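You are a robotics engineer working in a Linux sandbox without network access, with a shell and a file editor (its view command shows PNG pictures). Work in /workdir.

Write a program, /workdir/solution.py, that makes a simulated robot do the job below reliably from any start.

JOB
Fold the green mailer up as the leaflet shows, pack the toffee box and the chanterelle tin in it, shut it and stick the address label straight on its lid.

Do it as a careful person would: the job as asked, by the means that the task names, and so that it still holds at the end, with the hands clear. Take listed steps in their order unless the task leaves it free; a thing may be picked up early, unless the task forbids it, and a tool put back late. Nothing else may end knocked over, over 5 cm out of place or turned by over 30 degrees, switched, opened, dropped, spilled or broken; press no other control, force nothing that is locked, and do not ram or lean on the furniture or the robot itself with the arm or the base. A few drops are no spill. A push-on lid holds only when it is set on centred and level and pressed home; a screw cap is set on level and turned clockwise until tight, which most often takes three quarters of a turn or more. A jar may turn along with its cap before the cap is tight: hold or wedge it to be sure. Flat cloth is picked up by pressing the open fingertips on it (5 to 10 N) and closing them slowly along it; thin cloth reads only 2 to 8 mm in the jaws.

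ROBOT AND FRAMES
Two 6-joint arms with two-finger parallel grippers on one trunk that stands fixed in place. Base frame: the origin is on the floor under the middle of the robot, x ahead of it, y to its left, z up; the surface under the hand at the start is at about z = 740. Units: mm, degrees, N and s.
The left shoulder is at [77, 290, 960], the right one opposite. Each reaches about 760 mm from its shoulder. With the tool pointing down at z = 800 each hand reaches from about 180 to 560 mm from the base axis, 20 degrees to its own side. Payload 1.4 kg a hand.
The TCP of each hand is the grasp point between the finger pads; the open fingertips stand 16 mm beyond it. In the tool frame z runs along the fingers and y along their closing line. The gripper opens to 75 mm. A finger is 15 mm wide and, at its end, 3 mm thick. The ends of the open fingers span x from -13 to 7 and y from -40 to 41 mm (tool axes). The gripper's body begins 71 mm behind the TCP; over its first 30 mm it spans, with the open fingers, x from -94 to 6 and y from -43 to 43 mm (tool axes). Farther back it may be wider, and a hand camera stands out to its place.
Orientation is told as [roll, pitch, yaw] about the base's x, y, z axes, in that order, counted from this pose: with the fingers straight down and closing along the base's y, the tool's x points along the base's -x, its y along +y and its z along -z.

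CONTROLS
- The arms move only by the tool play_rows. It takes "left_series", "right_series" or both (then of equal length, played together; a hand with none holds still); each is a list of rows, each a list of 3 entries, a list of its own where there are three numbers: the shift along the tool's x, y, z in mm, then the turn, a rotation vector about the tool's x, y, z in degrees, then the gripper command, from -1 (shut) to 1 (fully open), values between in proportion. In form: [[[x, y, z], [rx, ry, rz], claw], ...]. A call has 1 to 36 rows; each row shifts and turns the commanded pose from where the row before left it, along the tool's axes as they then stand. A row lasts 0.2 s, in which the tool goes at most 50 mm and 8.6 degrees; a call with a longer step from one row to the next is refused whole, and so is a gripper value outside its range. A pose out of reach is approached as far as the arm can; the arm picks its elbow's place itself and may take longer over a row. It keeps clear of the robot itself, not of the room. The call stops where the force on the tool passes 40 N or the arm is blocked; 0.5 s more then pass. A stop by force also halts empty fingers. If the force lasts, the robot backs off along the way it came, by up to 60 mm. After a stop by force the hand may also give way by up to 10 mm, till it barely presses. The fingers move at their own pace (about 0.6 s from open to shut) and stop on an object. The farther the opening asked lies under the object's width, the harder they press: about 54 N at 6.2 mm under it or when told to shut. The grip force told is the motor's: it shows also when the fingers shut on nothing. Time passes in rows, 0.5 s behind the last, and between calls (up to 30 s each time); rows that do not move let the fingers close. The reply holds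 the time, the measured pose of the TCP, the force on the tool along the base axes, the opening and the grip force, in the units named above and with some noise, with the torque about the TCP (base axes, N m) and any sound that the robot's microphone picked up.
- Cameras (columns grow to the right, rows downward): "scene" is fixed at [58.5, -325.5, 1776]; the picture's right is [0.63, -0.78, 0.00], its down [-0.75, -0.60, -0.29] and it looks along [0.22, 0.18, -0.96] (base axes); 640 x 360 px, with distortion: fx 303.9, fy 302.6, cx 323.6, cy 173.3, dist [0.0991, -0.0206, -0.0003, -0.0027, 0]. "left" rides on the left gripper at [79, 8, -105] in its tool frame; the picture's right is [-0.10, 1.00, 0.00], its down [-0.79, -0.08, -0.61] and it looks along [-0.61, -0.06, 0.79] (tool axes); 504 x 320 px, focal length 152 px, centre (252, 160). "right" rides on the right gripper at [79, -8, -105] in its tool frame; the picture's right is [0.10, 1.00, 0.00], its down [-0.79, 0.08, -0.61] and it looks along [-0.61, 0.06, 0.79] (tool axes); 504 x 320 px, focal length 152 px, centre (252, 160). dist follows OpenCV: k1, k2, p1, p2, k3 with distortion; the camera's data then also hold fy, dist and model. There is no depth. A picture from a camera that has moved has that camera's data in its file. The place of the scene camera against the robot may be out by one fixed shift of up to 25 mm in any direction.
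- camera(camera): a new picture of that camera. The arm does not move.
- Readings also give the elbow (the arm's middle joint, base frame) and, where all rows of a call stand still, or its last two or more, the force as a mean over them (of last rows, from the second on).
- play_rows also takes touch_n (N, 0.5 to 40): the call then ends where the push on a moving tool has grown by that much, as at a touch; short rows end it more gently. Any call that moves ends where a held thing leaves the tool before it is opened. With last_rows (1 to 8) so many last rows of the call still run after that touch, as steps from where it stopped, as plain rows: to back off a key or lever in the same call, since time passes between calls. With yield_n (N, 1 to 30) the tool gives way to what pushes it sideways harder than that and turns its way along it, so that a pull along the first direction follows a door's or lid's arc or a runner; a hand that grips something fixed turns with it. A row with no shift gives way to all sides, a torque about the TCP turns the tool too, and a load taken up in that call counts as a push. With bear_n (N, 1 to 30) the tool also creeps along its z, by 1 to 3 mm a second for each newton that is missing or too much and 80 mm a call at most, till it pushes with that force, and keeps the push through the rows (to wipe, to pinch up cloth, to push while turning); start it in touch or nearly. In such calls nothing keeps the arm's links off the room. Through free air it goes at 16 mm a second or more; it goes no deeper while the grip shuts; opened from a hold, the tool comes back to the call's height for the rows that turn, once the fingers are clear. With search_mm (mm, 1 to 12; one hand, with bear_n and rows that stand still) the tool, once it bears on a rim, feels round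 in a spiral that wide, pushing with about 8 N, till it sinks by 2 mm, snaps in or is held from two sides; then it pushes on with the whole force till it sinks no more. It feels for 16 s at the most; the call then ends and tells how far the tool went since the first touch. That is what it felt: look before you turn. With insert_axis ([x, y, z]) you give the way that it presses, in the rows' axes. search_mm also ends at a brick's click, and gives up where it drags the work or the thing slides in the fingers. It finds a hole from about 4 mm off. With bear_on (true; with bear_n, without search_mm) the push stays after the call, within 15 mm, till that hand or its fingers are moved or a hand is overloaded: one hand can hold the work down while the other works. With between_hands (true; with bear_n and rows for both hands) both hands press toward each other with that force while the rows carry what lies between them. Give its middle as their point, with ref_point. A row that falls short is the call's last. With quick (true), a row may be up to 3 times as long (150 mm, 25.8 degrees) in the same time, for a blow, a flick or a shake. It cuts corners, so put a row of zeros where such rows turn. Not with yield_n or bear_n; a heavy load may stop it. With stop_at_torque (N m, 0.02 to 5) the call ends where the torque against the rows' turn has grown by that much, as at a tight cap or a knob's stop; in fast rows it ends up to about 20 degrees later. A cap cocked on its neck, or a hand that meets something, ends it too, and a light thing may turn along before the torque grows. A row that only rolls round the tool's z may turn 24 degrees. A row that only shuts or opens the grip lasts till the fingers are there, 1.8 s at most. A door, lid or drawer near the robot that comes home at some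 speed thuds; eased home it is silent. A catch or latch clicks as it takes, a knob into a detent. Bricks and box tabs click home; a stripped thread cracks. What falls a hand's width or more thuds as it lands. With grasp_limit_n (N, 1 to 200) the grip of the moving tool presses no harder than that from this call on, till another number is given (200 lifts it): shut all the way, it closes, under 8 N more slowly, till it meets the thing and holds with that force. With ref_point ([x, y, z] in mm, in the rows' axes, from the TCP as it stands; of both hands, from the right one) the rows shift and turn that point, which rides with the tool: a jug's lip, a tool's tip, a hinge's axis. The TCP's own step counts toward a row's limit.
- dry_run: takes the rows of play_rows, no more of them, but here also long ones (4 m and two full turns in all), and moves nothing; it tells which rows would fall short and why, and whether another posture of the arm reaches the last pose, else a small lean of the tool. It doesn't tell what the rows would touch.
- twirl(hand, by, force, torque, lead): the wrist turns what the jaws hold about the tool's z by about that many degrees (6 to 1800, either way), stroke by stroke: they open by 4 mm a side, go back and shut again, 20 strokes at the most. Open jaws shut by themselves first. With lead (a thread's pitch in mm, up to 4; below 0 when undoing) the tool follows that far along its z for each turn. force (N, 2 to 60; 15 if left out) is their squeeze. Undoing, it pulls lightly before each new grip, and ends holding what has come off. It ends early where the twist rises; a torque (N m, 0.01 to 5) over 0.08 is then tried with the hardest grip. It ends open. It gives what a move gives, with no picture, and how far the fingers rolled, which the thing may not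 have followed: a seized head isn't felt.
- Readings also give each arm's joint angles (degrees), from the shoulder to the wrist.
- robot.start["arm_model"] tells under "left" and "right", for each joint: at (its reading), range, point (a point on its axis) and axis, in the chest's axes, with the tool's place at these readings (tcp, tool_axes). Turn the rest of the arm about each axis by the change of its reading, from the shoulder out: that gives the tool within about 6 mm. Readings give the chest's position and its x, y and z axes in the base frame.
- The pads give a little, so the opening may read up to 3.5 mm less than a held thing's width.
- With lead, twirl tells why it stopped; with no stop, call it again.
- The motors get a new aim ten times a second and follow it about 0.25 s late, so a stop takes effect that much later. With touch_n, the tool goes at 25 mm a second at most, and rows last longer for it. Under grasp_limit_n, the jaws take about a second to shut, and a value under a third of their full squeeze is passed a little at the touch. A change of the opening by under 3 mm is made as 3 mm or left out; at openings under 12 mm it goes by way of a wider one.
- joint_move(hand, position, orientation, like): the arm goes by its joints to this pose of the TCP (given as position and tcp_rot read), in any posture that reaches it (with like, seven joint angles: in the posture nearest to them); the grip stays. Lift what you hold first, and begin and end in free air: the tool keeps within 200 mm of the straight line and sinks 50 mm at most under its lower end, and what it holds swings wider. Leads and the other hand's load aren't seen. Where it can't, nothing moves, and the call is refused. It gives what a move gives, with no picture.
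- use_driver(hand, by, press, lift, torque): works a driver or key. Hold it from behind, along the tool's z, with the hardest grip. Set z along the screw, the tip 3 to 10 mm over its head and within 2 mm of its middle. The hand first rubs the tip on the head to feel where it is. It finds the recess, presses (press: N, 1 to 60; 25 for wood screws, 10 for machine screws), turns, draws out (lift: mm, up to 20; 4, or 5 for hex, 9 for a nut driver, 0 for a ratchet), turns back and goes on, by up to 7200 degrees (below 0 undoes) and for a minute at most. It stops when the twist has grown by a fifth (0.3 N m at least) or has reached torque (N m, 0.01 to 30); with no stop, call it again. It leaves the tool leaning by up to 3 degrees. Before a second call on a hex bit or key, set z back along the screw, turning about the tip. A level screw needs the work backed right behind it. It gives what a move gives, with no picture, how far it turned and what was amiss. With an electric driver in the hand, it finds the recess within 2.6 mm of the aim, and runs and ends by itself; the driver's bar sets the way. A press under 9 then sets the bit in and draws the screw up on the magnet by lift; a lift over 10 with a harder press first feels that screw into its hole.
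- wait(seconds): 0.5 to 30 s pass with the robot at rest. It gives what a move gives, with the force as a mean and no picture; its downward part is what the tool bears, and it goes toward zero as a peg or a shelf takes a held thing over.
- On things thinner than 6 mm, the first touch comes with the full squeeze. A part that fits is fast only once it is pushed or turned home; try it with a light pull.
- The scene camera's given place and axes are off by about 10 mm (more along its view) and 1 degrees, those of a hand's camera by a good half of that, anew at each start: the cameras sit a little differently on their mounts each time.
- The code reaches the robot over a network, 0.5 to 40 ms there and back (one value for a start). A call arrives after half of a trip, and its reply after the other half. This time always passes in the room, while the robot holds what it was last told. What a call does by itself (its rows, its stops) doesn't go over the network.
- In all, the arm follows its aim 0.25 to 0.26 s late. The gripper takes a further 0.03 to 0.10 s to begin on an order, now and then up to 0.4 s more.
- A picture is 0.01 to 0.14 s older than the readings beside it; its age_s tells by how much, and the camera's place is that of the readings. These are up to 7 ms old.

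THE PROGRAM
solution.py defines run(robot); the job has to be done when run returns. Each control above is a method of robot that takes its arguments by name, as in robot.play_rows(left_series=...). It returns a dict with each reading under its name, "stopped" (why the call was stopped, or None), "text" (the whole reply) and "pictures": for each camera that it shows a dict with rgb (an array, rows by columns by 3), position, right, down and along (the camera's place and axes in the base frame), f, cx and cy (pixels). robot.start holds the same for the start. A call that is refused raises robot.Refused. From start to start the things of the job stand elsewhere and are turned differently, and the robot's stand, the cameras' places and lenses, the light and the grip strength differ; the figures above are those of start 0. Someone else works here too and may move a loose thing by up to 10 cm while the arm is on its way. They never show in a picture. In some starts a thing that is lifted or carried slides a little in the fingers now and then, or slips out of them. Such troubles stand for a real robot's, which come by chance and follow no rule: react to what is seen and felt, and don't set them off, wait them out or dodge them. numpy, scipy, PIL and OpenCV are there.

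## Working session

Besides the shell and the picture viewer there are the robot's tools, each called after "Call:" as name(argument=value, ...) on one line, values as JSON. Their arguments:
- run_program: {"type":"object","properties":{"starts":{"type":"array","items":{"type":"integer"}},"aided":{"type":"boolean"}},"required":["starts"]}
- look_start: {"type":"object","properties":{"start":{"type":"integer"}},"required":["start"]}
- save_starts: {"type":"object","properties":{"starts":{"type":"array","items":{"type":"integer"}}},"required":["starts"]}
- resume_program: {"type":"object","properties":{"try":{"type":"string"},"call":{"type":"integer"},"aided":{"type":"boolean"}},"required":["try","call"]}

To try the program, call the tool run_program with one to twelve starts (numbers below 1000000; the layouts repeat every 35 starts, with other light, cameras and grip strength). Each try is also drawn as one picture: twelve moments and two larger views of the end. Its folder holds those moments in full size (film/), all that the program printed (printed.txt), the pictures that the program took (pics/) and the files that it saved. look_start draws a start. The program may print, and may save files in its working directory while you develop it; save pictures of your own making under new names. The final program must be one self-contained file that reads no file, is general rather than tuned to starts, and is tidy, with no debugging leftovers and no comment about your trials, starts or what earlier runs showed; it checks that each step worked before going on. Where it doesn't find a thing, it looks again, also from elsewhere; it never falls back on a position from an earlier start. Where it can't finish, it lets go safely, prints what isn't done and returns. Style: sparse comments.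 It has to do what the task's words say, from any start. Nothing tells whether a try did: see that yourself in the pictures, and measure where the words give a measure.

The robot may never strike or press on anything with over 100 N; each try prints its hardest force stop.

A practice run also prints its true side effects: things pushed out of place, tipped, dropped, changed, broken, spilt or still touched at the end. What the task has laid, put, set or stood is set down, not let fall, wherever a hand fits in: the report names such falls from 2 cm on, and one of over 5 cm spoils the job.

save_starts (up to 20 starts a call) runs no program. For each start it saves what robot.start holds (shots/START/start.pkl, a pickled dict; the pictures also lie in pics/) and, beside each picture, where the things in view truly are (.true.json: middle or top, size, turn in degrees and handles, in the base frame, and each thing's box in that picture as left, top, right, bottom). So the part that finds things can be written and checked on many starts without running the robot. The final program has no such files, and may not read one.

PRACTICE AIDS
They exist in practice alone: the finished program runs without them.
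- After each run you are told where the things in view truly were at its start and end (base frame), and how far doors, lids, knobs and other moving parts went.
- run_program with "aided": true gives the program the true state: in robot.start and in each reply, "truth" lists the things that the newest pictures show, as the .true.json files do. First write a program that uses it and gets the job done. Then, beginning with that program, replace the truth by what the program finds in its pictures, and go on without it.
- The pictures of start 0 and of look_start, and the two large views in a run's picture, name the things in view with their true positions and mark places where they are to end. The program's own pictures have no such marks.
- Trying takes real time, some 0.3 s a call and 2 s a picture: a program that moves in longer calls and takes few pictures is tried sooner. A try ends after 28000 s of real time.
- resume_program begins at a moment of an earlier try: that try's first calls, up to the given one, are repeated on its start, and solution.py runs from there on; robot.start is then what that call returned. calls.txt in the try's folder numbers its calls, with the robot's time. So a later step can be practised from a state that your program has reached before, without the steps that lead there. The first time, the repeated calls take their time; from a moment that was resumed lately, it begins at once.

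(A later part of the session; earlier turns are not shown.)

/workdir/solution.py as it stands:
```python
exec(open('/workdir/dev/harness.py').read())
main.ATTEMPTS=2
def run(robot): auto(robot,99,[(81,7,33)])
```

```bash
cd /workdir; cat src/f_job.py; cat dev/harness.py
```

```text
# ----------------------------------------------------------------- the job

ATTEMPTS = 5
HAND = {LEFT: "left", RIGHT: "right"}
ONE_PLY, TWO_PLY = (0.8, 6), (4, 14)
SPOTS = lifted(grid(np.arange(180, 620, 15), np.arange(60, 780, 15)), TABLE)


def expect(condition, trouble):
    if not condition:
        raise Setback(trouble)


class Job(Bench):
    crease_depth = 162

    def steps(self):
        return [("find the mailer, the goods and the label", self.survey),
                ("make room for folding", self.make_room),
                ("raise the front wall", self.raise_front),
                ("raise the back wall", self.raise_back),
                ("fold the right ears in", lambda: self.fold_ears(RIGHT)),
                ("fold the left ears in", lambda: self.fold_ears(LEFT)),
                ("fold the left side wall", lambda: self.fold_side(LEFT)),
                ("fold the right side wall", lambda: self.fold_side(RIGHT)),
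                *((f"pack the {name}", lambda name=name: self.pack(name)) for name in GOODS),
                ("fold the lid's flaps", self.fold_flaps),
                ("shut the lid", self.shut),
                ("stick the label on", self.stick_label),
                ("rub the label down", self.rub_label)]

    def attempt(self, step):
        for again in range(ATTEMPTS):
            try:
                if again and self.site:
                    self.withdraw()
                    self.locate()
                step()
                return True
            except Setback as trouble:
                print(f"Setback: {trouble}.")
        return False

    def survey(self):
        views = self.tour(SURVEY)
        place, share = calibrate(self.hands.arms, views, find_card(views[:4], {}))
        expect(share > 0.7, "the flat mailer was not found")
        self.mailer = Frame.on_table(*place)
        self.label = find_label(views[1:8:2]) or find_label(views[1::2])
        self.goods = {name: find_good(views, name) for name in GOODS}
        expect(self.label and all(self.goods.values()), "the label or one of the goods was not found")
        site = Site(self.arms, self.label, table_edges(views), self.mailer)
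        self.places, place = {}, None
        for name, stage in STAGES.items():
            self.places[name] = place = site.choose(stage, place)
        self.places["nudging"] = site.choose(NUDGING, self.places["front wall"])
        self.site = site

    # The goods

    def see_good(self, name):
        """Finds one of the goods anew with the left hand's camera."""
        arm = self.arms[LEFT]
        found = find_good([View(self.hands, arm)], name)
        for spot in [] if found else [self.above(self.goods[name].origin - 60 * X, 170), *BASE.put(SURVEY[1:5])]:
            self.fly(LEFT, spot)
            found = find_good([View(self.hands, arm)], name)
            if found:
                break
        expect(found, f"the {name} is not to be seen")
        moved = norm(found.origin - self.goods[name].origin)
        self.goods[name] = found
        return moved < 20

    def above(self, point, height, down=0):
        return self.arms[LEFT].eased(BASE.put([pose((*point[:2], height), force=(0, 0, -down))]))[0]

    def grasp(self, name):
        """The frame and tilt to take one of the goods by, or None if it lies out of reach."""
        arm, box, options = self.arms[LEFT], Frame.on_table(*self.places["packing"]), []
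        around = np.vstack([good_points(*good) for good in self.goods.items() if good[0] != name] + [BASE.origin])
        for frame in (self.goods[name].sub(deg=deg) for deg in (90, -90)):
            for tilt in range(0, 41, 5):
                poses = frame.put(pick_up(tilt, OPEN).poses)
                margin = min(arm.margin(poses + box.put(lay_in(tilt, 3, OPEN).poses)),
                             self.site.room(gripper_points(poses)), *(clearance(p, around) for p in poses))
                options.append((min(margin, 12) - abs(tilt - 15) / 20, frame, tilt))
        score, *best = max(options, key=lambda option: option[0])
        return best if score > 3 else None

    def parking(self, name, busy):
        """The best spot to slide one of the goods to, and how bad it is."""
        here, spots = self.goods[name].origin, SPOTS[:, :2]
        others = [good_points(*good) for good in self.goods.items() if good[0] != name]
        in_way = cKDTree(np.vstack(others + [card_points(self.mailer, self.folds)])[:, :2])
        ways = here[:2] + (spots - here[:2]) * np.linspace(0, 1, 12)[:, None, None]
        passing = in_way.query(ways)[0]
        reach = norm(spots - self.arms[LEFT].base[:2])
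        lack = [90 - busy.query(spots)[0], 5 * (60 - self.site.inland(spots)), 90 - passing[-1],
                (min(60, passing[0, 0]) - passing.min(0)) / 2, reach - 420, 250 - reach]
        cost = 10 * np.maximum(lack, 0).sum(0) + norm(spots - here[:2])
        return cost.min(), SPOTS[cost.argmin()]

    def slide(self, name, spot):
        arm, height = self.arms[LEFT], GOODS[name][2]
        self.make_way(RIGHT, gripper_points([self.above(p, height) for p in (self.goods[name].origin, spot)]))
        self.fly(LEFT, self.above(self.goods[name].origin, 95))
        if self.see_good(name):
            way = np.linspace(self.goods[name].origin, spot, 8)
            self.hands.go(arm, [self.above(way[0], height + 15), self.above(way[0], height, 12)], 8)
            self.hands.go(arm, [self.above(p, height, 12) for p in way], 12)
            self.hands.go(arm, [self.above(spot, height, 5), self.above(spot, height), self.above(spot, height + 10),
                                self.above(spot, 110)])
            self.goods[name] = Frame(spot, self.goods[name].R)
            self.see_good(name)

    def arrange(self, points):
        """Slides the goods clear of these points and to where they can be taken."""
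        busy = cKDTree(points[:, :2])
        for _ in range(6):
            moves = [(*self.parking(name, busy), name) for name, frame in self.goods.items()
                     if busy.query(good_points(name, frame)[:, :2])[0].min() < 18 or not self.grasp(name)]
            if not moves:
                return
            _, spot, name = min(moves, key=lambda move: move[0])
            if norm(spot - self.goods[name].origin) < 20:
                return
            self.slide(name, spot)

    def make_room(self):
        route = self.site.route(self.mailer.place, self.places["nudging"], {})
        points = [placed(card_points(LOCAL, {}), route).reshape(-1, 3)]
        for name in list(STAGES)[:6]:
            cloud = self.site.cloud(stage_moves(STAGES[name]), STAGES[name].folds)
            points.append(placed(cloud[cloud[:, 2] < 35], self.places[name][None])[0])
        self.arrange(thinned(np.vstack(points)))

    def take_good(self, name):
        """Grips one of the goods and lifts it; gives the hand's tilt."""
        arm, width = self.arms[LEFT], GOODS[name][1]
        for _ in range(4):
            if not self.grasp(name):
                self.arrange(card_points(self.mailer, self.folds))
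            expect(self.grasp(name), f"the {name} is out of reach")
            frame, tilt = self.grasp(name)
            hover = frame.put(pick_up(tilt, OPEN).hover)
            self.make_way(RIGHT, gripper_points(hover))
            self.fly(LEFT, hover[0])
            if self.see_good(name) and self.grasp(name) and abs(wrap(self.grasp(name)[0].heading - frame.heading)) < 25:
                break
        else:
            raise Setback(f"the {name} does not stay in place")
        frame, pick = self.grasp(name)[0], pick_up(tilt, OPEN)
        self.play(pick, pick.hover, pick.enter, frame=frame)
        self.hands.grip(arm, 0, grasp_limit_n=20)
        self.hands.wait(1)
        expect(abs(arm.gap - width + 1.5) < 5, f"the jaws missed the {name}")
        self.loads[LEFT] = frame.put(pick.leave + pick.work + pick.enter[::-1] + pick.hover)
        self.handled.add(name)
        self.play(pick, pick.leave, frame=frame)
        return tilt

    def in_box(self, name):
        length, width, _ = GOODS[name]
        self.fly(LEFT, self.mailer.put([pose((-5, 0, 100), 0, 15, 90, width + 10)])[0])
        view = View(self.hands, self.arms[LEFT])
        inside = self.mailer.world(block(np.arange(-48, 49, 4), np.arange(-80, 81, 4), [30]))
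        return 16 * view.sample(coloured(view, name), view.pixels(inside), 0).sum() > 0.12 * length * width

    def pack(self, name):
        arm, width = self.arms[LEFT], GOODS[name][1]
        height = 3 + sum(size[2] for other, size in GOODS.items() if other not in self.goods)

        def check_grip():
            if arm.gap < width - 8:
                del self.loads[LEFT]
                raise Setback(f"the {name} slipped out")

        if LEFT in self.holds or not near(self.mailer.place, self.places["packing"], 25, 8):
            self.take_to("packing", TWO_PLY)
            self.release(LEFT)
        if not (name in self.handled and self.in_box(name)):
            lay = lay_in(self.take_good(name), height, width + 10)
            check_grip()
            self.approach(lay)
            check_grip()
            self.play(lay, lay.hover, lay.enter)
            check_grip()
            self.play(lay, lay.work)
            del self.loads[LEFT]
            self.hands.grip(arm, width + 10, grasp_limit_n=200)
            self.play(lay, lay.leave)
            expect(self.in_box(name), f"the {name} does not lie in the box")
        del self.goods[name]

    # The mailer

    def take_to(self, stage, thickness):
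        carrier = STAGES[stage].carrier
        self.release(-carrier.side)
        self.hold(carrier, thickness)
        self.folds["front"] = 90
        self.carry(carrier.side, self.places[stage])

    def lift_flap(self, stroke):
        """Feels for the table beside a flap, then nudges it till the fingertip stays on its edge all the way up."""
        arm, offset = self.arms[stroke.side], 0
        for _ in range(4):
            self.approach(stroke)
            self.play(stroke, stroke.hover, stroke.enter, frame=self.mailer.sub(offset * Z))
            offset = np.clip(arm.now.p[2] - TABLE + 0.5, -12, 5)
            self.play(stroke, stroke.work, frame=self.mailer.sub(offset * Z))
            if abs(self.mailer.local(arm.now.p)[0]) > abs(stroke.work[-1].p[0]) - 7:
                self.hands.wait(3)
                return self.play(stroke, stroke.leave)
            self.play(stroke, stroke.hover)
        raise Setback("the flap does not come up from the table")

    def raise_front(self):
        if self.folds.get("front", 0) > 75:
            return
        if self.folds.get("front", 0) < 15:
            self.drag(self.places["nudging"])
            self.hold(FRONT_HOLD)
            self.lift_flap(FRONT_NUDGE)
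            self.folds["front"] = 8
        if not near(self.places["nudging"], self.places["front wall"], 8, 3):
            self.release(LEFT)
            self.drag(self.places["front wall"])
        self.hold(FRONT_HOLD)
        self.worked = ["front"]
        self.perform(FRONT_RAISE, 8)
        self.folds["front"] = WALLS_UP["front"]
        self.release(LEFT)
        self.stand_by(LEFT)
        self.locate()
        expect(self.folds["front"] > 75, "the front wall did not stay up")

    def raise_back(self):
        if not near(self.mailer.place, self.places["back wall"], 25, 8):
            self.take_to("back wall", ONE_PLY)
            self.release(LEFT)
        self.worked = ["back", "lid", "left back ear", "right back ear"]
        if self.folds.get("back", 0) < 25:
            self.hold(TUCK_HOLD)
            self.lift_flap(TUCK_NUDGE)
            self.folds["tuck"] = 8
        self.hold(BACK_HOLD)
        self.approach(BACK_RAISE)
        self.play(BACK_RAISE, BACK_RAISE.poses)
        self.folds.update(back=135, lid=-48)
        self.release(RIGHT)
        self.stand_by(RIGHT)
        crease = crease_back(self.crease_depth)
        self.play(crease, crease.work)
        self.hands.wait(10)
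        self.play(crease, crease.leave)
        self.folds = {**WALLS_UP, "front": self.folds["front"]}
        self.locate()
        self.crease_depth += np.clip(1.5 * (92 - self.folds["back"]), 0, 10) * (self.folds["back"] > 70)
        expect(self.folds["back"] > 86, "the back wall did not stay upright")

    def fold_ears(self, side):
        self.take_to("right ears" if side == RIGHT else "left side", ONE_PLY)
        for end, name in ((1, f"{HAND[side]} back ear"), (-1, f"{HAND[side]} front ear")):
            for _ in range(3):
                if self.folds[name] < 60:
                    self.worked = [name]
                    self.perform(fold_ear(side, end, min(self.folds[name], WALLS_UP[name])), 6)
                    self.folds[name] = EARS_IN[name]
                    self.locate()
            expect(self.folds[name] > 60, f"the {name} did not stay in")

    def fold_side(self, side):
        self.take_to(f"{HAND[side]} side", ONE_PLY if side == LEFT else TWO_PLY)
        arm, holder = self.arms[side], self.arms[-side]
        under, roll, ridge = slip_under(side), roll_wall(side), press_ridge(side)
        if self.folds["back"] < 88 and side == LEFT:
            self.perform(level_ear(self.folds["back"]), 2)
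            self.folds["back"] = TRAY["back"]
        self.approach(under)
        held, edge = holder.goal, self.mailer.world((0, -side * HALF_WIDTH, 0))
        tip = turn(self.mailer.R[:, 0], side * 5)
        self.hands.go(holder, [Pose(edge + tip @ (held.p - edge), tip @ held.R, 0, 2 * Z)], 5)
        self.play(under, under.hover, under.enter)
        self.hands.go(holder, [held], 5)
        self.hands.heard = ""
        self.play(roll, roll.enter)
        self.play(roll, roll.work)
        self.hands.wait(1)
        self.hands.go(holder, [held], 5)
        self.play(roll, roll.leave)
        self.folds.update({name: TRAY[name] for name in TRAY if name.startswith((HAND[side], "front", "back"))})
        self.play(ridge, ridge.poses)
        expect("click" in self.hands.heard, "the wall's tabs did not click home")

    @property
    def lid_angle(self):
        return self.folds["back"] - 90 + self.folds["lid"]

    def fold_flaps(self):
        self.stand_by(LEFT)
        self.locate("lid")
        self.hold(grab_lid(self.lid_angle), ONE_PLY)
        self.folds["lid"] = LID_WORK
        self.carry(RIGHT, self.places["flaps"])
        self.perform(fold_tuck(), 6)
        self.folds["tuck"] = 75
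        for side in LEFT, RIGHT:
            self.hold(fold_wing(side))
            self.folds[f"{HAND[side]} wing"] = 170
            self.hands.wait(3)
        self.release(RIGHT)
        self.folds["right wing"] = 100
        self.carry(LEFT, self.places["shutting"])
        self.release(LEFT)
        self.folds.update({"left wing": 100, "lid": -5})
        self.stand_by(LEFT)
        self.locate("lid", "tuck", "left wing", "right wing")

    def place_box(self, stage):
        """Shoves the box to a better place for this stage, if it stands badly."""
        moves = stage_moves(stage._replace(carrier=None))
        for _ in range(3):
            here = self.site.rate(moves, stage.folds, self.mailer.place[None])[0]
            if here > 30:
                return
            place = self.site.choose(stage._replace(carrier=None), self.mailer.place)
            if self.site.rate(moves, stage.folds, place[None])[0] < here + 8:
                return
            self.release(LEFT)
            self.shove(place)

    def pushed_angle(self):
        """The lid's angle, told by the fingertip that lies on it."""
        x, _, z = lid_frame(0).local(self.mailer.local(self.arms[RIGHT].now.p))
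        return np.degrees(np.arctan2(-x, z)) + 3

    def see_lid(self):
        self.locate("lid", "tuck")

    def shut(self):
        self.see_lid()
        self.place_box(STAGES["shutting"])
        steer, push = steer_tuck(), push_lid(self.lid_angle)
        if self.lid_angle < 60:
            self.approach(steer)
            self.fly(RIGHT, self.mailer.put(push.hover)[0])
            self.play(steer, steer.hover, steer.enter)
            self.play(push, push.hover, push.enter)
            steer = steer_tuck(self.pushed_angle(), self.folds["tuck"])
            self.play(steer, steer.work)
            self.play(push, push.work)
            self.play(steer, steer.leave)
        else:
            self.approach(push)
            self.play(push, push.hover, push.enter, push.work)
        expect(self.pushed_angle() > 65, "the tuck flap caught on the front wall")
        self.play(push, push.leave)
        self.hands.wait(15)
        self.play(push, [shifted(push.leave[-1], 60 * Z, force=0 * Z)])
        self.folds = dict(SHUT)
        self.stand_by(RIGHT)
        self.see_lid()
        expect(self.lid_angle > 82 and self.folds["tuck"] > 75, "the lid did not stay shut")
        self.folds = dict(SHUT)

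    # The label

    def see_label(self):
        """Finds the label anew with the right hand's camera."""
        found = find_label([View(self.hands, self.arms[RIGHT])])
        for spot in [] if found else BASE.put(SURVEY[1:5], RIGHT):
            self.fly(RIGHT, spot)
            found = find_label([View(self.hands, self.arms[RIGHT])])
            if found:
                break
        expect(found, "the label is not to be seen on its feeder")
        stayed = near(found.place, self.label.place, 15, 8)
        self.label = self.site.label = found
        return stayed

    def peeling(self):
        """The pitch and yaw of the hand that best reach the label."""
        def rate(way):
            poses = self.label.put(peel(*way).poses)
            margin = min(self.arms[RIGHT].margin(poses[:-1]), self.site.room(gripper_points(poses), feeder=False))
            return min(margin, 10) - abs(way[0] - 25) / 10 + way[1] / 60
        return max(((pitch, yaw) for pitch in range(0, 46, 5) for yaw in (90, -90)), key=rate)

    def take_label(self):
        """Peels the label off its feeder while the left hand holds the box; gives the yaw of the grip."""
        arm = self.arms[RIGHT]
        for _ in range(4):
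            pitch, yaw = self.peeling()
            self.place_box(labelling(yaw))
            self.hold(BOX_HOLD)
            stroke = peel(pitch, yaw)
            self.fly(RIGHT, self.label.put(stroke.hover)[0])
            if self.see_label():
                break
        self.play(stroke, stroke.hover, stroke.enter, stroke.work, frame=self.label)
        self.hands.wait(1)
        self.hands.go(arm, self.label.put(stroke.leave[:2]) + arm.eased(self.label.put(stroke.leave[2:])), 8)
        expect(View(self.hands, arm).whiteness(self.label) < 0.5, "the label stayed on its feeder")
        self.loads[RIGHT] = self.label.sub(-LABEL_PLACE).put(lay_label(yaw).poses)
        return yaw

    def stick_label(self):
        lay = lay_label(self.take_label())
        expect(self.hands.travel({self.arms[RIGHT]: self.mailer.put(lay.hover)}), "the label could not be carried over")
        self.look()
        self.play(lay, lay.hover, lay.enter)
        del self.loads[RIGHT]
        self.play(lay, lay.work)
        self.play(lay, lay.leave)

    def rub_label(self):
        self.stand_by(RIGHT)
        self.locate()
        expect(View(self.hands, self.arms[RIGHT]).whiteness(self.mailer.sub(LABEL_PLACE)) > 0.5, "the label is not on the lid")
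        self.release(LEFT)
        self.fly(LEFT, self.mailer.put(wipe(0).hover)[0])
        for stroke in wipe(0), wipe(-24), wipe(24):
            self.play(stroke, stroke.poses)
        self.stand_by(LEFT)
        self.see_lid()
        expect(self.lid_angle > 82, "the lid has come open")


def run(robot):
    job = Job(robot)
    steps = job.steps()
    while steps and job.attempt(steps[0][1]):
        steps.pop(0)
    if job.site:
        job.attempt(job.withdraw)
    print("Not done: " + "; ".join(what for what, _ in steps) + "." if steps else "Done.")
# dev solution: exec'd from solution.py. Pickles the Job after each step so that resume_program can go on from there.
import sys,importlib,numpy as np
sys.path.insert(0,'/workdir'); sys.dont_write_bytecode=True
import main; importlib.reload(main)
exec(open('/workdir/dev/hooks.py').read())
from main import *
LOG=open('log.txt','w')
def log(*a): print(*a,file=LOG,flush=True)
def short(n): return ''.join(w[0] for w in n.split()) if ' ' in n else n[:2]
TN={'front':'front wall','back':'back wall','lid':'lid','tuck':'tuck flap'}
for h in('left','right'): TN.update({f'{h} front ear':f'{h} front ear',f'{h} back ear':f'{h} back ear',f'{h} wing':f'{h} lid wing',f'{h} outer':f'{h} outer wall',f'{h} ridge':f'{h} wall top',f'{h} inner':f'{h} inner wall'})
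def truth(r):
    m=r.truth.get('green mailer'); return np.array([*m['centre'][:2],wrap(m['yaw']+90)]) if m else np.zeros(3)
def tfolds(r): return ' '.join(f"{short(k)}{r.truth[v]['now']:.0f}" for k,v in TN.items() if v in r.truth and abs(r.truth[v]['now'])>1)
_fit=main.fit_card; FIT=[]
VIEWS=[]
def fit_card2(*a):
    o=_fit(*a); FIT.append(o); VIEWS[:]=a[0]; return o
main.fit_card=fit_card2
_look=Bench.look
def look(s,scans=(),anywhere=False):
    FIT.clear(); t0=time.time(); before=s.mailer.place; f0=dict(s.folds); ok=_look(s,scans,anywhere); r=s.hands.robot; e=s.mailer.place-truth(r); e[2]=wrap(e[2]); d=s.mailer.place-before; d[2]=wrap(d[2])
    log(f' [{r.n}] look',ok,s.mailer.place.round(),'d',d.round(),'err',e.round(),[(int(f[2]),round(float(f[3]),2)) for f in FIT],
        ' '.join(f"{short(k)}{v:.0f}/{r.truth.get(TN[k],{}).get('now',np.nan):.0f}" for k,v in s.folds.items() if k.split()[-1] not in('ridge','inner')))
    pickle.dump(dict(views=[(v.arm,v.joints,v.rgb.astype(np.uint8),v.hidden,v.table,v.focal,v.centre) for v in VIEWS],before=before,f0=f0,place=s.mailer.place,folds=s.folds,scans=scans,truth=r.truth),open(f'look{r.n}.pk','wb'))
    return ok
Bench.look=look
_play=Hands.play
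def play(s,paths,**k):
    ok=_play(s,paths,**k); r=s.robot
    for a in paths:
        if np.linalg.norm(a.goal.force)>0 or not ok:
            log(f' [{r.n}]',a.name[0],'' if ok else 'FAILED','off',(a.now.p-a.goal.p).round(1),'F',a.goal.force.round(),'felt',np.round(r.last.get(a.name+'_contact_force',[0])),'gap',a.gap)
    return ok
Hands.play=play
def labinfo(r):
    t=r.truth['address label']; M=Frame.on_table(*truth(r)); return f"label {M.local(t['centre']).round()} {wrap(t['yaw']+90-M.heading)} {t['foot_top_z']} lid {r.truth['lid']['now']}"
def goodsinfo(r):
    M=Frame.on_table(*truth(r)); return ' '.join(f"{n[:3]}{M.local(r.truth[n]['centre']).round()}{wrap(r.truth[n]['yaw']-M.heading):.0f}" for n in GOODS if n in r.truth)
def mprint(*a): log('!!',f'[{RR[0].n}]',*a)
main.print=mprint; RR=[None]
_sg=Job.see_good
def see_good(s,name):
    o=_sg(s,name); r=s.hands.robot; t=r.truth[name]; log(f' [{r.n}] good',name[:3],o,s.goods[name].place.round(),'err',(s.goods[name].origin[:2]-t['centre'][:2]).round(),round((s.goods[name].heading-t['yaw']+90)%180-90)); return o
Job.see_good=see_good
_sl=Job.see_label
def see_label(s):
    o=_sl(s); r=s.hands.robot; t=r.truth['address label']; log(f' [{r.n}] label',o,s.label.place.round(),'err',(s.label.origin[:2]-t['centre'][:2]).round(),round(wrap(s.label.heading-t['yaw']-90),1),s.peeling()); return o
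Job.see_label=see_label
_w=View.whiteness
def whiteness(s,l): o=_w(s,l); log('  whiteness',round(o,2)); return o
View.whiteness=whiteness
def dev(robot,last=99,state=None):
    if state:
        d=sorted(glob.glob(f'/workdir/runs/{state[0]:03d}_*'+(f'start{state[2]}' if len(state)>2 else '')))[0]
        job,n,tr=pickle.load(open(f'{d}/step{state[1]}.pk','rb')); r=Rec(robot,n); r.truth={**tr,**r.truth}; job.hands.robot=r; first=state[1]+1
        for a in job.hands.arms: a.table=getattr(a,'table',np.array([215,196,166.] if a.side>0 else [175,163,137.]))
        if not hasattr(job.site,'edges'): job.site.edges=np.array([[-1,0,255.],[0,1,-430]])
        for side,k in job.holds.items():
            for v in vars(main).values():
                if isinstance(v,Stroke) and v.side==k.side and len(v.poses)==len(k.poses) and np.allclose([p.p for p in v.poses],[p.p for p in k.poses]): job.holds[side]=v
    else: r=Rec(robot); job=Job(r); first=0
    RR[0]=r
    if not hasattr(job,'worked'): job.worked=[]
    if 'walls' in getattr(job,'places',{}): job.places['nudging']=job.places['front wall']=job.places['back wall']=job.places['walls']
    try:
        for i,(what,step) in list(enumerate(job.steps()))[first:last+1]:
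            t0=time.time(); log('==',i,what); ok=job.attempt(step)
            log('##',i,'ok' if ok else 'FAIL',f'@{r.n} {time.time()-t0:.0f}s',truth(r),tfolds(r) if i>1 else '',labinfo(r) if i>11 else '',goodsinfo(r) if i in(8,9) else '')
            if not ok or i==min(last,len(job.steps())-1): print(i,'ok' if ok else 'FAIL',r.n,labinfo(r) if i>11 else '')
            if i==0 and ok: log({k:v.round() for k,v in job.places.items()},'label',job.label.place,{k:v.place for k,v in job.goods.items()},'err',job.mailer.place-truth(r))
            if not ok: break
            job.hands.robot=None; pickle.dump((job,r.n,r.truth),open(f'step{i}.pk','wb')); job.hands.robot=r
        else:
            if last==99: job.attempt(job.withdraw)
    finally: r.save()
def auto(robot,last=99,states=()):
    """fresh start, or resume: picks the saved step (run,step,start) whose hands stand where the robot's do"""
    if 'arm_model' in robot.start and not states: return dev(robot,last)
    best=(1e9,None)
    for st in states:
        d=sorted(glob.glob(f'/workdir/runs/{st[0]:03d}_*start{st[2]}'))[0]; job=pickle.load(open(f'{d}/step{st[1]}.pk','rb'))[0]
        best=min(best,(sum(norm(a.reading[0]-a.reading[1]@TIP-robot.start[a.name+'_position']) for a in job.hands.arms),st))
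    log('resume match',best)
    dev(robot,last,best[1] if best[0]<6 else None)
```

```bash
cd /workdir; cat src/b_vision.py
```

```text
# -------------------------------------------------------------- the mailer
# Its frame: origin under the middle of the floor, x toward the lid, y to the left.

HALF_DEPTH, HALF_WIDTH, WALL = 56.5, 93, 61
LID_DEPTH, LID_HALF_WIDTH, LID_HEIGHT = 110.5, 82.5, 64
TUCK_HINGE, TUCK = 228, 52


def mailer_panels():
    """name: (parent, point on the hinge, hinge axis, outline in the flat blank)"""
    def both(half):
        return half + [(x, -y) for x, y in half[::-1]]

    panels = {
        "floor": (None, None, None, both([(-56.5, 93), (56.5, 93)])),
        "front": ("floor", (-56.5, 0), Y, both([(-117.5, 90), (-56.5, 90)])),
        "back": ("floor", (56.5, 0), -Y, both([(56.5, 90), (117.5, 90)])),
        "lid": ("back", (117.5, 0), -Y, both([(117.5, 82.5), (228, 82.5)])),
        "tuck": ("lid", (228, 0), -Y, both([(228, 78), (262, 78), (271, 75.5), (277.5, 69), (280, 60)])),
    }
    ear = [(59, 90), (59, 140.5), (99.5, 140.5), (114.5, 115.5), (114.5, 90)]
    wing = [(119.5, 82.5), (122.5, 96), (129.5, 108), (144, 122.5), (163, 133), (201.5, 133), (218.5, 82.5)]
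    for hand, s in (("left ", 1), ("right ", -1)):
        for name, parent, hinge, outline in (
                ("front ear", "front", 90, [(-x, y) for x, y in ear]),
                ("back ear", "back", 90, ear),
                ("wing", "lid", 82.5, wing),
                ("outer", "floor", 93, [(-57, 93), (57, 93), (57, 154), (-57, 154)]),
                ("ridge", hand + "outer", 154, [(-53.5, 154), (53.5, 154), (53.5, 161), (-53.5, 161)]),
                ("inner", hand + "ridge", 161, [(-53.5, 161), (53.5, 161), (51.5, 220.5), (-51.5, 220.5)])):
            panels[hand + name] = (parent, (0, s * hinge), s * X, [(x, s * y) for x, y in outline])
    return panels


PANELS = mailer_panels()


def lifted(points, z):
    return np.c_[points, np.broadcast_to(z, len(points))].astype(float)


def border(outline, spacing=6):
    """Points along an outline, and its direction at each."""
    corners = np.array(outline, float)
    points, directions = [], []
    for a, b in zip(corners, np.roll(corners, -1, 0)):
        n = max(1, int(norm(b - a) / spacing))
        points.append(a + (b - a) * ((np.arange(n) + 0.5) / n)[:, None])
        directions.append(np.tile((b - a) / norm(b - a), (n, 1)))
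    return np.vstack(points), np.vstack(directions)


def interior(outline, spacing=24):
    corners = np.array(outline, np.float32)
    points = grid(*[np.linspace(a + 3, b - 3, int((b - a) / spacing) + 1) for a, b in zip(corners.min(0), corners.max(0))])
    return points[[cv2.pointPolygonTest(corners, tuple(map(float, p)), False) > 0 for p in points]]


BORDERS = {name: border(panel[3]) for name, panel in PANELS.items()}
INTERIORS = {name: interior(panel[3]) for name, panel in PANELS.items()}
SLABS = {name: np.vstack([lifted(panel[3], z) for z in (-1.5, 1.5)]) for name, panel in PANELS.items()}


def panel_frames(frame, folds):
    frames = {"floor": frame.sub((0, 0, 1.5))}
    for name, (parent, hinge, axis, _) in list(PANELS.items())[1:]:
        frames[name] = frames[parent]
        if folds.get(name):
            R, point = turn(axis, folds[name]), vec(*hinge, 0)
            frames[name] = Frame(frames[parent].world(point - R @ point), frames[parent].R @ R)
    return frames


def card_points(frame, folds, rim=True):
    return np.vstack([f.world(lifted(BORDERS[name][0][::2] if rim else INTERIORS[name], 0))
                      for name, f in panel_frames(frame, folds).items()])


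# ------------------------------------------------------------------ vision

class View:
    """A picture from a hand's camera."""

    def __init__(self, hands, arm):
        picture = hands.robot.camera(camera=arm.name)["pictures"][arm.name]
        told = camera_frame(picture)
        R = told.R @ arm.seat.R.T
        self.arm, self.joints = arm, arm.inverse(told.origin - R @ arm.seat.origin, R)[0]
        self.focal, self.centre = picture["f"], vec(picture["cx"], picture["cy"]) - 0.5
        self.rgb = cv2.GaussianBlur(picture["rgb"].astype(np.float32), (0, 0), 0.7)
        self.red = self.rgb[..., 0]
        self.size = vec(*self.red.shape[::-1])
        self.locate()
        self.hidden = cv2.dilate(self.paint(arm.hull()[:6] + hands.other(arm).hull()), np.ones((5, 5), np.uint8)) > 0
        # Colours are told against the table's, which takes out the light and the camera's cast.
        seen = self.rgb[~self.hidden & (self.paint([block([200, 620], [-450, 450], [TABLE])]) > 0)]
        if arm.table is not None:
            ratio = np.log((seen + 6) / (arm.table + 6))
            seen = seen[(np.ptp(ratio, axis=1) < 0.1) & (ratio[:, 0] > -0.5)]
        self.table = np.median(seen[seen[:, 0] >= np.percentile(seen[:, 0], 70)], axis=0) if len(seen) > 500 else arm.table
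        arm.table = self.table if arm.table is None else arm.table
        self.log = np.log((self.rgb + 6) / (self.table + 6))
        self.green = self.log[..., 1] - self.log[..., 0]
        self.card = np.where(self.green > 0.33, 1.0, np.where(self.red > 0.35 * self.table[0], -1.0, 0.0))
        self.card[self.hidden & (self.card < 0)] = 0

    def locate(self):
        hand = self.arm.true_pose(self.joints)
        seat, mount = self.arm.seat, self.arm.mount
        self.in_hand = Frame(seat.origin + mount[:3], turn(mount[3:]) @ seat.R)
        self.camera = Frame(hand.p + hand.R @ self.in_hand.origin, hand.R @ self.in_hand.R)

    def pixels(self, points, camera=None):
        q = (camera or self.camera).local(points)
        return q[..., :2] / np.maximum(q[..., 2:], 10) * self.focal + self.centre

    def on_plane(self, pixels, height):
        rays = lifted((pixels - self.centre) / self.focal, 1) @ self.camera.R.T
        return self.camera.origin + rays * (TABLE + height - self.camera.origin[2]) / np.minimum(rays[:, 2:], -0.05)

    @staticmethod
    def sample(image, pixels, order=1):
        return map_coordinates(image, [pixels[..., 1], pixels[..., 0]], order=order, cval=0)

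    def paint(self, parts, scale=1):
        """Mask of convex parts, each given by its corners."""
        mask = np.zeros((self.size[::-1] * scale).astype(int), np.uint8)
        for part in parts:
            if self.camera.local(part)[:, 2].max() > 20:
                corners = np.clip((self.pixels(part) + 0.5) * scale - 0.5, -9000, 9000) * 16
                cv2.fillConvexPoly(mask, cv2.convexHull(corners.astype(np.int32)), 1, shift=4)
        return mask

    def overlap(self, frame, folds):
        mask = self.paint([f.world(SLABS[name]) for name, f in panel_frames(frame, folds).items()])
        return self.card[mask > 0].sum()

    def silhouette(self, frames):
        """Points of the card's rim that stand against the background, with their normals in the picture."""
        mask = self.paint([f.world(SLABS[name]) for name, f in frames.items()], 2)
        points, normals = {}, [np.zeros((0, 2))]
        for name, (along, direction) in BORDERS.items():
            under, over, onward = (self.pixels(frames[name].world(lifted(p, z)))
                                   for p, z in ((along, -1.5), (along, 1.5), (along + direction, 1.5)))
            n = (onward - over)[:, ::-1] * (1, -1) / (norm(onward - over)[:, None] + 1e-9)
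            n *= np.sign(((over - over.mean(0)) * n).sum(1))[:, None]
            upper = ((over - under) * n).sum(1) > 0
            q = np.where(upper[:, None], over, under)
            good = (q > 3).all(1) & (q < self.size - 4).all(1) & (self.sample(self.hidden, q, 0) == 0)
            for distance in (-2.5, 1.2, 2.5, 4):
                good &= (self.sample(mask, (q + n * distance + 0.25) * 2) > 0) == (distance < 0)
            if good.any():
                points[name] = lifted(along, np.where(upper, 1.5, -1.5))[good]
                normals.append(n[good])
        return points, np.vstack(normals)

    def agrees(self, frames):
        """For each point of the card's rim, whether there is green inside it and none outside."""
        points, normals = self.silhouette(frames)
        q = self.pixels(np.vstack([np.zeros((0, 3))] + [frames[name].world(p) for name, p in points.items()]))
        return (self.sample(self.green, q - 3 * normals) > 0.33) & (self.sample(self.green, q + 3 * normals) < 0.33)

    def whiteness(self, label):
        """The share of a label's place that is white, as far as it is in sight."""
        q = self.pixels(label.world(block(np.arange(-25, 50, 5), np.arange(-30, 31, 5), [0])))
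        white = self.sample(self.red, q)[self.sample(~self.hidden, q, 0) > 0] > 0.55 * self.table[0]
        return white.sum() / max(len(white), 1)

    def edges(self, q, normals, reach, label=False):
        """How far along its normal the edge lies from each point, and whether one is there."""
        t = np.arange(-reach - 3, reach + 3.01, 0.5)
        line = q[:, None] + normals[:, None] * t[None, :, None]
        red = self.sample(self.red, line) / self.table[0]
        if label:
            inside, red = red[:, 2:-10] > 0.55, -red
        else:
            green = self.sample(self.green, line)
            inside = (green[:, 1:-11] > 0.33) & (green[:, 11:-1] < 0.3) & (red[:, 11:-1] > 0.42)
        rise, t = (red[:, 8:-4] - red[:, 4:-8]) * inside, t[6:-6]
        best = (np.minimum(rise, 0.33) * np.exp(-0.5 * (t / reach) ** 2) + rise * 0.02).argmax(1)
        weight = np.maximum(red[:, 7:-5] - red[:, 5:-7], 0) ** 2 * (np.abs(t - t[best][:, None]) <= 2)
        return (weight * t).sum(1) / (weight.sum(1) + 1e-9), rise[np.arange(len(q)), best] > 0.11


def fit_edges(match, start, spread, reaches):
    """Robust fit of a model to edges. match(x, reach) gives a projection function and the edges it met."""
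    x, spread = np.array(start, float), np.array(spread, float)
    for reach in reaches:
        project, distance, found = match(x, reach)
        if found.sum() < 8:
            return x, 0, 0
        here = project(x)
        J = np.array([(project(x + step) - here) / 0.05 for step in np.eye(len(x)) * 0.05]).T
        change = np.zeros(len(x))
        for i in range(8):
            error = distance - J @ change
            weight = found / (1 + (error / max(0.6, reach * 0.7 ** (i + 1))) ** 2)
            change = np.linalg.solve(J.T @ (J * weight[:, None]) + np.diag(4 / spread ** 2),
                                     J.T @ (weight * distance) - 4 * (x - start) / spread ** 2)
        x += change
    close = (found > 0) & (np.abs(error) < 1.5)
    return x, close.sum(), close.mean()


def card_matcher(views, state):
    """For fit_edges; state(x) gives the frames of the mailer's panels."""
    def match(x, reach):
        frames = state(x)
        rims = [(view, *view.silhouette(frames)) for view in views]
        rims = [rim for rim in rims if rim[1]]

        def pixels(x):
            frames = state(x)
            return [view.pixels(np.vstack([frames[name].world(p) for name, p in points.items()]))
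                    for view, points, _ in rims]

        def project(x):
            return np.concatenate([(q * rim[2]).sum(1) for q, rim in zip(pixels(x), rims)])

        met = [view.edges(q, normals, reach) for q, (view, _, normals) in zip(pixels(x), rims)]
        distance, found = np.hstack(met) if met else np.zeros((2, 0))
        return project, distance + 0.3, found
    return match


def search(maps, points, weights, xs, ys, headings):
    """The place, out of those given, where a pattern of weighted points best fits the views' maps."""
    places, best = lifted(grid(xs, ys), 0), (-np.inf, None)
    for heading in headings:
        placed = points @ turn(Z, heading).T + places[:, None]
        score = sum(view.sample(image, view.pixels(placed), 0) @ weights for view, image in maps)
        best = max(best, (score.max(), (*places[score.argmax(), :2], heading)))
    return np.array(best[1], float)


def search_near(maps, points, weights, near, shift, spin, steps):
    offsets = np.linspace(-1, 1, steps)
    return search(maps, points, weights, near[0] + shift * offsets, near[1] + shift * offsets,
                  near[2] + spin * offsets[::2])


def find_card(views, folds, near=None):
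    points = card_points(BASE, folds, rim=False)
    pattern = [(view, view.card) for view in views], points, np.ones(len(points))
    if near is None:
        near = search(*pattern, np.arange(240, 700, 20), np.arange(-300, 400, 20), range(-180, 180, 10))
    else:
        near = search_near(*pattern, near, 120, 40, 21)
    return search_near(*pattern, near, 20, 8, 13)


def fit_card(views, place, folds):
    """Place and fold angles from the edges, with the number and share of rim points that agree."""
    names = [name for name in folds if name.split()[-1] not in ("ridge", "inner")]

    def angles(x):
        return {**folds, **dict(zip(names, x[3:]))}

    match = card_matcher(views, lambda x: panel_frames(Frame.on_table(*x[:3]), angles(x)))
    x, count, _ = fit_edges(match, [*place, *(folds[name] for name in names)],
                            [12, 12, 5] + [7] * len(names), (12, 9, 6, 4, 3, 2))
    agree = np.concatenate([view.agrees(panel_frames(Frame.on_table(*x[:3]), angles(x))) for view in views])
    return x[:3], angles(x), count, agree.sum() / max(len(agree), 1)


def scan_fold(views, frame, folds, name, angles):
    """The angle of one fold that best covers the green; the expected one where the views cannot tell."""
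    def score(angle):
        cover = sum(view.overlap(frame, {**folds, name: angle}) for view in views)
        return cover - 1.5 * min(abs(angle - folds[name]), 40)
    return max([folds[name], *angles], key=score)


GOODS = {"toffee box": (110, 45, 18), "chanterelle tin": (90, 52, 18)}


def coloured(view, name):
    red, green, blue = np.moveaxis(view.log, -1, 0)
    if name == "toffee box":
        return (red - green > 0.35) & (red - blue > 0.2) & (green - blue < 0.3) & (red > -1.5)
    return (green - blue > 0.24) & (red - green > -0.03) & (red - green < 0.55) & (red > -0.9)


def find_good(views, name):
    """Its footprint is where the coloured outline, cast on its top and on the table, overlaps."""
    length, width, height = GOODS[name]
    best = (28, None)
    for view in views:
        mask = cv2.morphologyEx(coloured(view, name).astype(np.uint8), cv2.MORPH_CLOSE, np.ones((5, 5)))
        for contour in cv2.findContours(mask, cv2.RETR_EXTERNAL, cv2.CHAIN_APPROX_NONE)[0]:
            rim = contour[:, 0].astype(float)
            if len(rim) < 30 or (rim < 1).any() or (rim > view.size - 2).any():
                continue
            hull = cv2.convexHull(contour)[:, 0].astype(float)
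            area, shape = cv2.intersectConvexConvex(*(view.on_plane(hull, z)[:, :2].astype(np.float32) for z in (0, height)))
            if area < 0.6 * length * width:
                continue
            (x, y), (a, b), angle = cv2.minAreaRect(shape)
            error = abs(max(a, b) - length) + abs(min(a, b) - width) + norm(view.camera.origin - (x, y, TABLE)) / 40
            error += 5 * view.sample(view.hidden, rim, 0).any()
            if error < best[0] and 170 < x < 800 and -350 < y < 750:
                best = error, Frame.on_table(x, y, angle + 90 * (b > a))
    return best[1]


LABEL_LENGTH, LABEL_WIDTH, TAB, FEEDER_HEIGHT = 114, 76, 24, 75


def label_rim(inset):
    x, y = LABEL_LENGTH / 2 - inset, LABEL_WIDTH / 2 - inset
    return border([(-x, -y), (x, -y), (x, y), (-x, y)], 5)


def fit_label(views, frame_of, start, spread, beyond):
    """Fits the label's bright outline, from beyond on toward its far end, against a darker ground."""
    points, along = (a[label_rim(0)[0][:, 0] > beyond] for a in label_rim(0))
    points, outward = lifted(points, 0), lifted(along[:, ::-1] * (1, -1), 0)

    def match(x, reach):
        def pixels(x, p=points):
            return np.array([view.pixels(frame_of(x).world(p)) for view in views])
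        q = pixels(x)
        run = pixels(x, points + lifted(along, 0)) - q
        n = run[..., ::-1] * (1, -1) / norm(run)[..., None]
        n *= np.sign(((pixels(x, points + outward) - q) * n).sum(-1))[..., None]
        seen = np.array([(view.sample(~view.hidden, p, 0) > 0) for view, p in zip(views, q)])
        distance, found = np.hstack([view.edges(p[s], m[s], reach, True) for view, p, m, s in zip(views, q, n, seen)])
        return lambda x: (pixels(x) * n).sum(-1)[seen], distance, found
    return fit_edges(match, start, spread, (5, 4, 3, 2, 2))


def find_label(views):
    """The label's frame on the feeder, x pointing away from the tab; None if it is not seen."""
    inner, outer = label_rim(9)[0][::2], label_rim(-9)[0][::2]
    outer = outer[outer[:, 0] > -25]
    pattern = ([(view, np.where(view.hidden, 0, np.clip(view.red / view.table[0] * 5 - 3, -1, 1))) for view in views],
               lifted(np.vstack([inner, outer]), TABLE + FEEDER_HEIGHT),
               np.r_[np.full(len(inner), 1 / len(inner)), np.full(len(outer), -1 / len(outer))])
    near = search(*pattern, np.arange(190, 720, 9), np.arange(-600, -80, 9), range(-70, 71, 10))
    near = search_near(*pattern, near, 12, 9, 13)
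    place, count, share = fit_label(views, lambda x: Frame.on_table(*x, FEEDER_HEIGHT), near, (8, 8, 5), -28)
    return Frame.on_table(*place, FEEDER_HEIGHT) if count > 30 and share > 0.7 else None


def table_edges(views):
    """The near and left edges (normal, offset) of what has the table's colour in most sightings."""
    xs, ys = np.arange(120, 560, 12), np.arange(-500, 800, 12)
    spots = lifted(grid(xs, ys), TABLE)
    votes = np.zeros((2, len(spots)))
    for view in views:
        level = view.log.mean(2)
        plain = (np.abs(view.log - level[..., None]).max(2) < 0.09) & (level > -0.3)
        q = view.pixels(spots)
        seen = (view.sample(~view.hidden, q, 0) > 0) & (norm(spots - view.camera.origin) < 600)
        votes += [seen * view.sample(plain, q, 0), seen]
    bare = (votes[0] > 0.7 * votes[1] + 0.5).reshape(len(xs), -1).astype(np.uint8)
    bare = cv2.morphologyEx(bare, cv2.MORPH_OPEN, np.ones((3, 3)))
    lines = ConvexHull(spots[bare.ravel() > 0, :2]).equations
    return lines[(lines[:, 0] < -0.9) | (lines[:, 1] > 0.9)]


def fingertips(views):
    """Pixels of both open fingertips: what stays dark in all of one hand's pictures."""
    light = np.max([view.rgb.max(2) / view.table.max() for view in views], axis=0)
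    tips = []
    for x, y in np.round(views[0].pixels(FINGER_CORNERS, views[0].in_hand)).astype(int):
        patch = cv2.resize(light[y - 22:y + 26, x - 20:x + 20], None, fx=4, fy=4, interpolation=cv2.INTER_CUBIC)
        dark = patch < (np.percentile(patch, 5) + np.percentile(patch, 70)) / 2
        labels = cv2.connectedComponents(dark.astype(np.uint8))[1]
        rows, columns = np.nonzero(labels == np.bincount(labels[dark]).argmax())
        apex = vec(columns[rows < rows.min() + 4].mean(), rows.min())
        tips.append((apex + 0.5) / 4 - 0.5 + (x - 20, y - 22))
    return np.array(tips)


FINGER_CORNERS = np.array([[4.5, -39.8, 0], [4.5, 39.8, 0]])


def calibrate(arms, views, place):
    """Fits joint offsets, camera mounts and the robot's stance to pictures of the flat blank."""
    own = [[view for view in views if view.arm is arm] for arm in arms]
    tips = np.concatenate([fingertips(group).ravel() for group in own])

    def state(x):
        for arm, errors in zip(arms, x[6:].reshape(2, 12)):
            arm.offsets, arm.mount = errors[:6], errors[6:]
            arm.stand = Frame(vec(0, 0, TABLE + x[3]) - turn(vec(*x[4:6], 0)) @ (Z * TABLE), turn(vec(*x[4:6], 0)))
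        for view in views:
            view.locate()
        return panel_frames(Frame.on_table(*x[:3]), {})

    def tip_pixels():
        return np.concatenate([g[0].pixels(FINGER_CORNERS, g[0].in_hand).ravel() for g in own])

    def match(x, reach):
        project, distance, found = card_matcher(views, state)(x, reach)
        return (lambda x: np.r_[project(x), tip_pixels()],
                np.r_[distance, tips - tip_pixels()], np.r_[found, np.full(len(tips), 30)])

    start = np.r_[place, 4, 0, 1, np.zeros(24)]
    spread = [30, 30, 8, 4, 0.4, 0.7] + [1.5, 1, 1, 3, 2, 3, 5, 5, 5, 0.5, 0.5, 0.5] * 2
    x, _, share = fit_edges(match, start, spread, (28, 22, 16, 12, 8, 5, 3, 2, 2))
    state(x)
    return x[:3], share
```

```bash
cd /workdir; ls runs | tail -40; sed -n '/def notch\|def drag\|NOTCH/,/def shove/p' /tmp/src_081/e_bench.py | head -120
```

```text
062_start28
063_start28
064_start0
064_start11
064_start16
064_start18
064_start2
064_start21
064_start27
064_start29
065_start16
066_start10
067_start10
068_start10
069_start10
070_start10
071_start10
072_start10
073_start10
074_start10
075_start10
076_start10
077_start10
078_start10
079_start10
080_start10
081_start0
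081_start14
081_start2
081_start21
081_start26
081_start29
081_start33
081_start4
082_start14
083_start33
084_start2
084_start26
084_start29
084_start4
NOTCH_PAIRS = [{side: (vec(*a, 0) * (1, s, 1), vec(*way, 0) * (1, s, 1)),
                -side: (vec(-60.5, -144 * s, 0), vec(-0.7, -0.7 * s, 0))}
               for a, way in (((60.5, 144), (0.7, 0.7)), ((221, 86), (0.55, 0.83))) for s in (1, -1) for side in (LEFT, RIGHT)]


def near(place, other, mm, deg):
    return norm(place[:2] - other[:2]) < mm and abs(wrap(place[2] - other[2])) < deg


def good_points(name, frame):
    length, width, height = GOODS[name]
    return frame.world(block(np.linspace(-0.5, 0.5, 7) * length, np.linspace(-0.5, 0.5, 4) * width, [height]))


class Bench:
    """Knows where things are and moves the hands among them."""

    def __init__(self, robot):
        self.hands = Hands(robot)
        self.arms = {arm.side: arm for arm in self.hands.arms}
        self.mailer = self.label = self.site = None
        self.folds, self.goods = {}, {}
        self.holds = {}  # side: the stroke by which that hand holds the mailer
        self.loads = {}  # side: the poses that would put back what that hand carries
        self.handled = set()  # goods that have been picked up

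    def tour(self, poses):
        views = []
        for p in poses:
            self.hands.travel({arm: BASE.put([p], arm.side) for arm in self.hands.arms})
            views += [View(self.hands, arm) for arm in self.hands.arms]
        return views

    def look(self, scans):
        """Measures the mailer from where the hands are. scans: folds that may stand anywhere in a range."""
        views = [View(self.hands, arm) for side, arm in self.arms.items() if side not in self.holds]

        def fit(place):
            place, folds, count, share = fit_card(views, place, self.folds)
            for name, angles in scans.items():
                folds[name] = scan_fold(views, Frame.on_table(*place), {name: 0, **folds}, name, angles)
            if scans:
                place, folds, count, share = fit_card(views, place, folds)
            return share * (count > 20), Frame.on_table(*place), folds

        best = fit(self.mailer.place)
        if best[0] < 0.8:
            other = fit(find_card(views, self.folds, self.mailer.place))
            best = other if other[0] > best[0] + 0.03 else best
        if best[0] > 0.6:
            self.mailer, self.folds = best[1:]
        return best[0] > 0.6

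    def locate(self, **scans):
        """Looks, and if need be looks again from elsewhere; False if the hands had to move for that."""
        scans = {name.replace("_", " "): angles for name, angles in scans.items()}
        return self.look(scans) or self.look_around(scans)

    def look_around(self, scans):
        for spot in WATCH:
            for side in set(self.arms) - set(self.holds):
                self.stand_by(side, spot)
            if self.look(scans):
                return False
        raise Setback("the mailer is not to be seen as it should be")

    def obstacles(self, side):
        return np.vstack([gripper_points([self.arms[-side].now]), self.label.world(FEEDER),
                          card_points(self.mailer, self.folds), card_points(self.mailer, self.folds, rim=False),
                          *(good_points(*good) for good in self.goods.items())])

    def fly(self, side, goal):
        """Takes a hand through the air to a pose, by a way that passes everything."""
        arm, points = self.arms[side], self.obstacles(side)
        start = arm.now._replace(gap=arm.goal.gap)
        goal = goal._replace(gap=0) if side in self.loads else goal
        below = HANGING[side] * (side in self.loads)

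        def room(p):
            corners = gripper_points([p])
            return min(clearance(p, points), corners[:, 2].min() - TABLE, self.site.room(corners, feeder=False) + 10)

        def raised(p, height, back=0):
            p = shifted(p, -back * p.R[:, 2])
            return arm.eased([shifted(p, Z * max(0, TABLE + height - p.p[2]))])[0]

        aside = self.watch_pose(side, WATCH[0])._replace(gap=start.gap)
        ways = [[goal]] + [[raised(start, height, back), *via, raised(goal, height, back), goal]
                           for via in ([], [aside]) for back in (0, 70) for height in (110, 170, 260)]
        needed, rated = min(20 + below, room(start), room(goal)) - 4, []
        for way in ways:
            rated.append(min(map(room, arm.sweep([start, *way]))))
            if rated[-1] >= needed:
                break
        if arm.margin([goal]) < 0 or not self.hands.travel({arm: ways[np.argmax(rated)]}):
            raise Setback(f"the {arm.name} hand did not get to its place")

    def watch_pose(self, side, spot, beyond=20):
        (dx, dy, z), *angles = spot
        x, y, _ = self.mailer.origin
        at = np.clip(x + dx, 270, 430), max(side * y + dy, beyond), z
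        return self.arms[side].eased(BASE.put([pose(at, *angles, gap=OPEN)], side))[0]

    def stand_by(self, side, spot=WATCH[0]):
        self.fly(side, self.watch_pose(side, spot))

    def make_way(self, side, points):
        """Takes a hand aside if it is idle and near these points."""
        hand = gripper_points([self.arms[side].now])
        if side not in {*self.holds, *self.loads} and cKDTree(points[:, :2]).query(hand[:, :2])[0].min() < 55:
            self.fly(side, self.watch_pose(side, WATCH[0], max(20, (side * points[:, 1]).max() + 160)))

    def approach(self, stroke):
        """Hovers for a stroke till the mailer is seen from there where it was expected."""
        poor_view = False
        for _ in range(4):
            expected = self.mailer.place
            self.make_way(-stroke.side, gripper_points(self.mailer.put(stroke.poses)))
            self.fly(stroke.side, self.mailer.put(stroke.hover)[0])
            if not self.look({}) and not poor_view:
```

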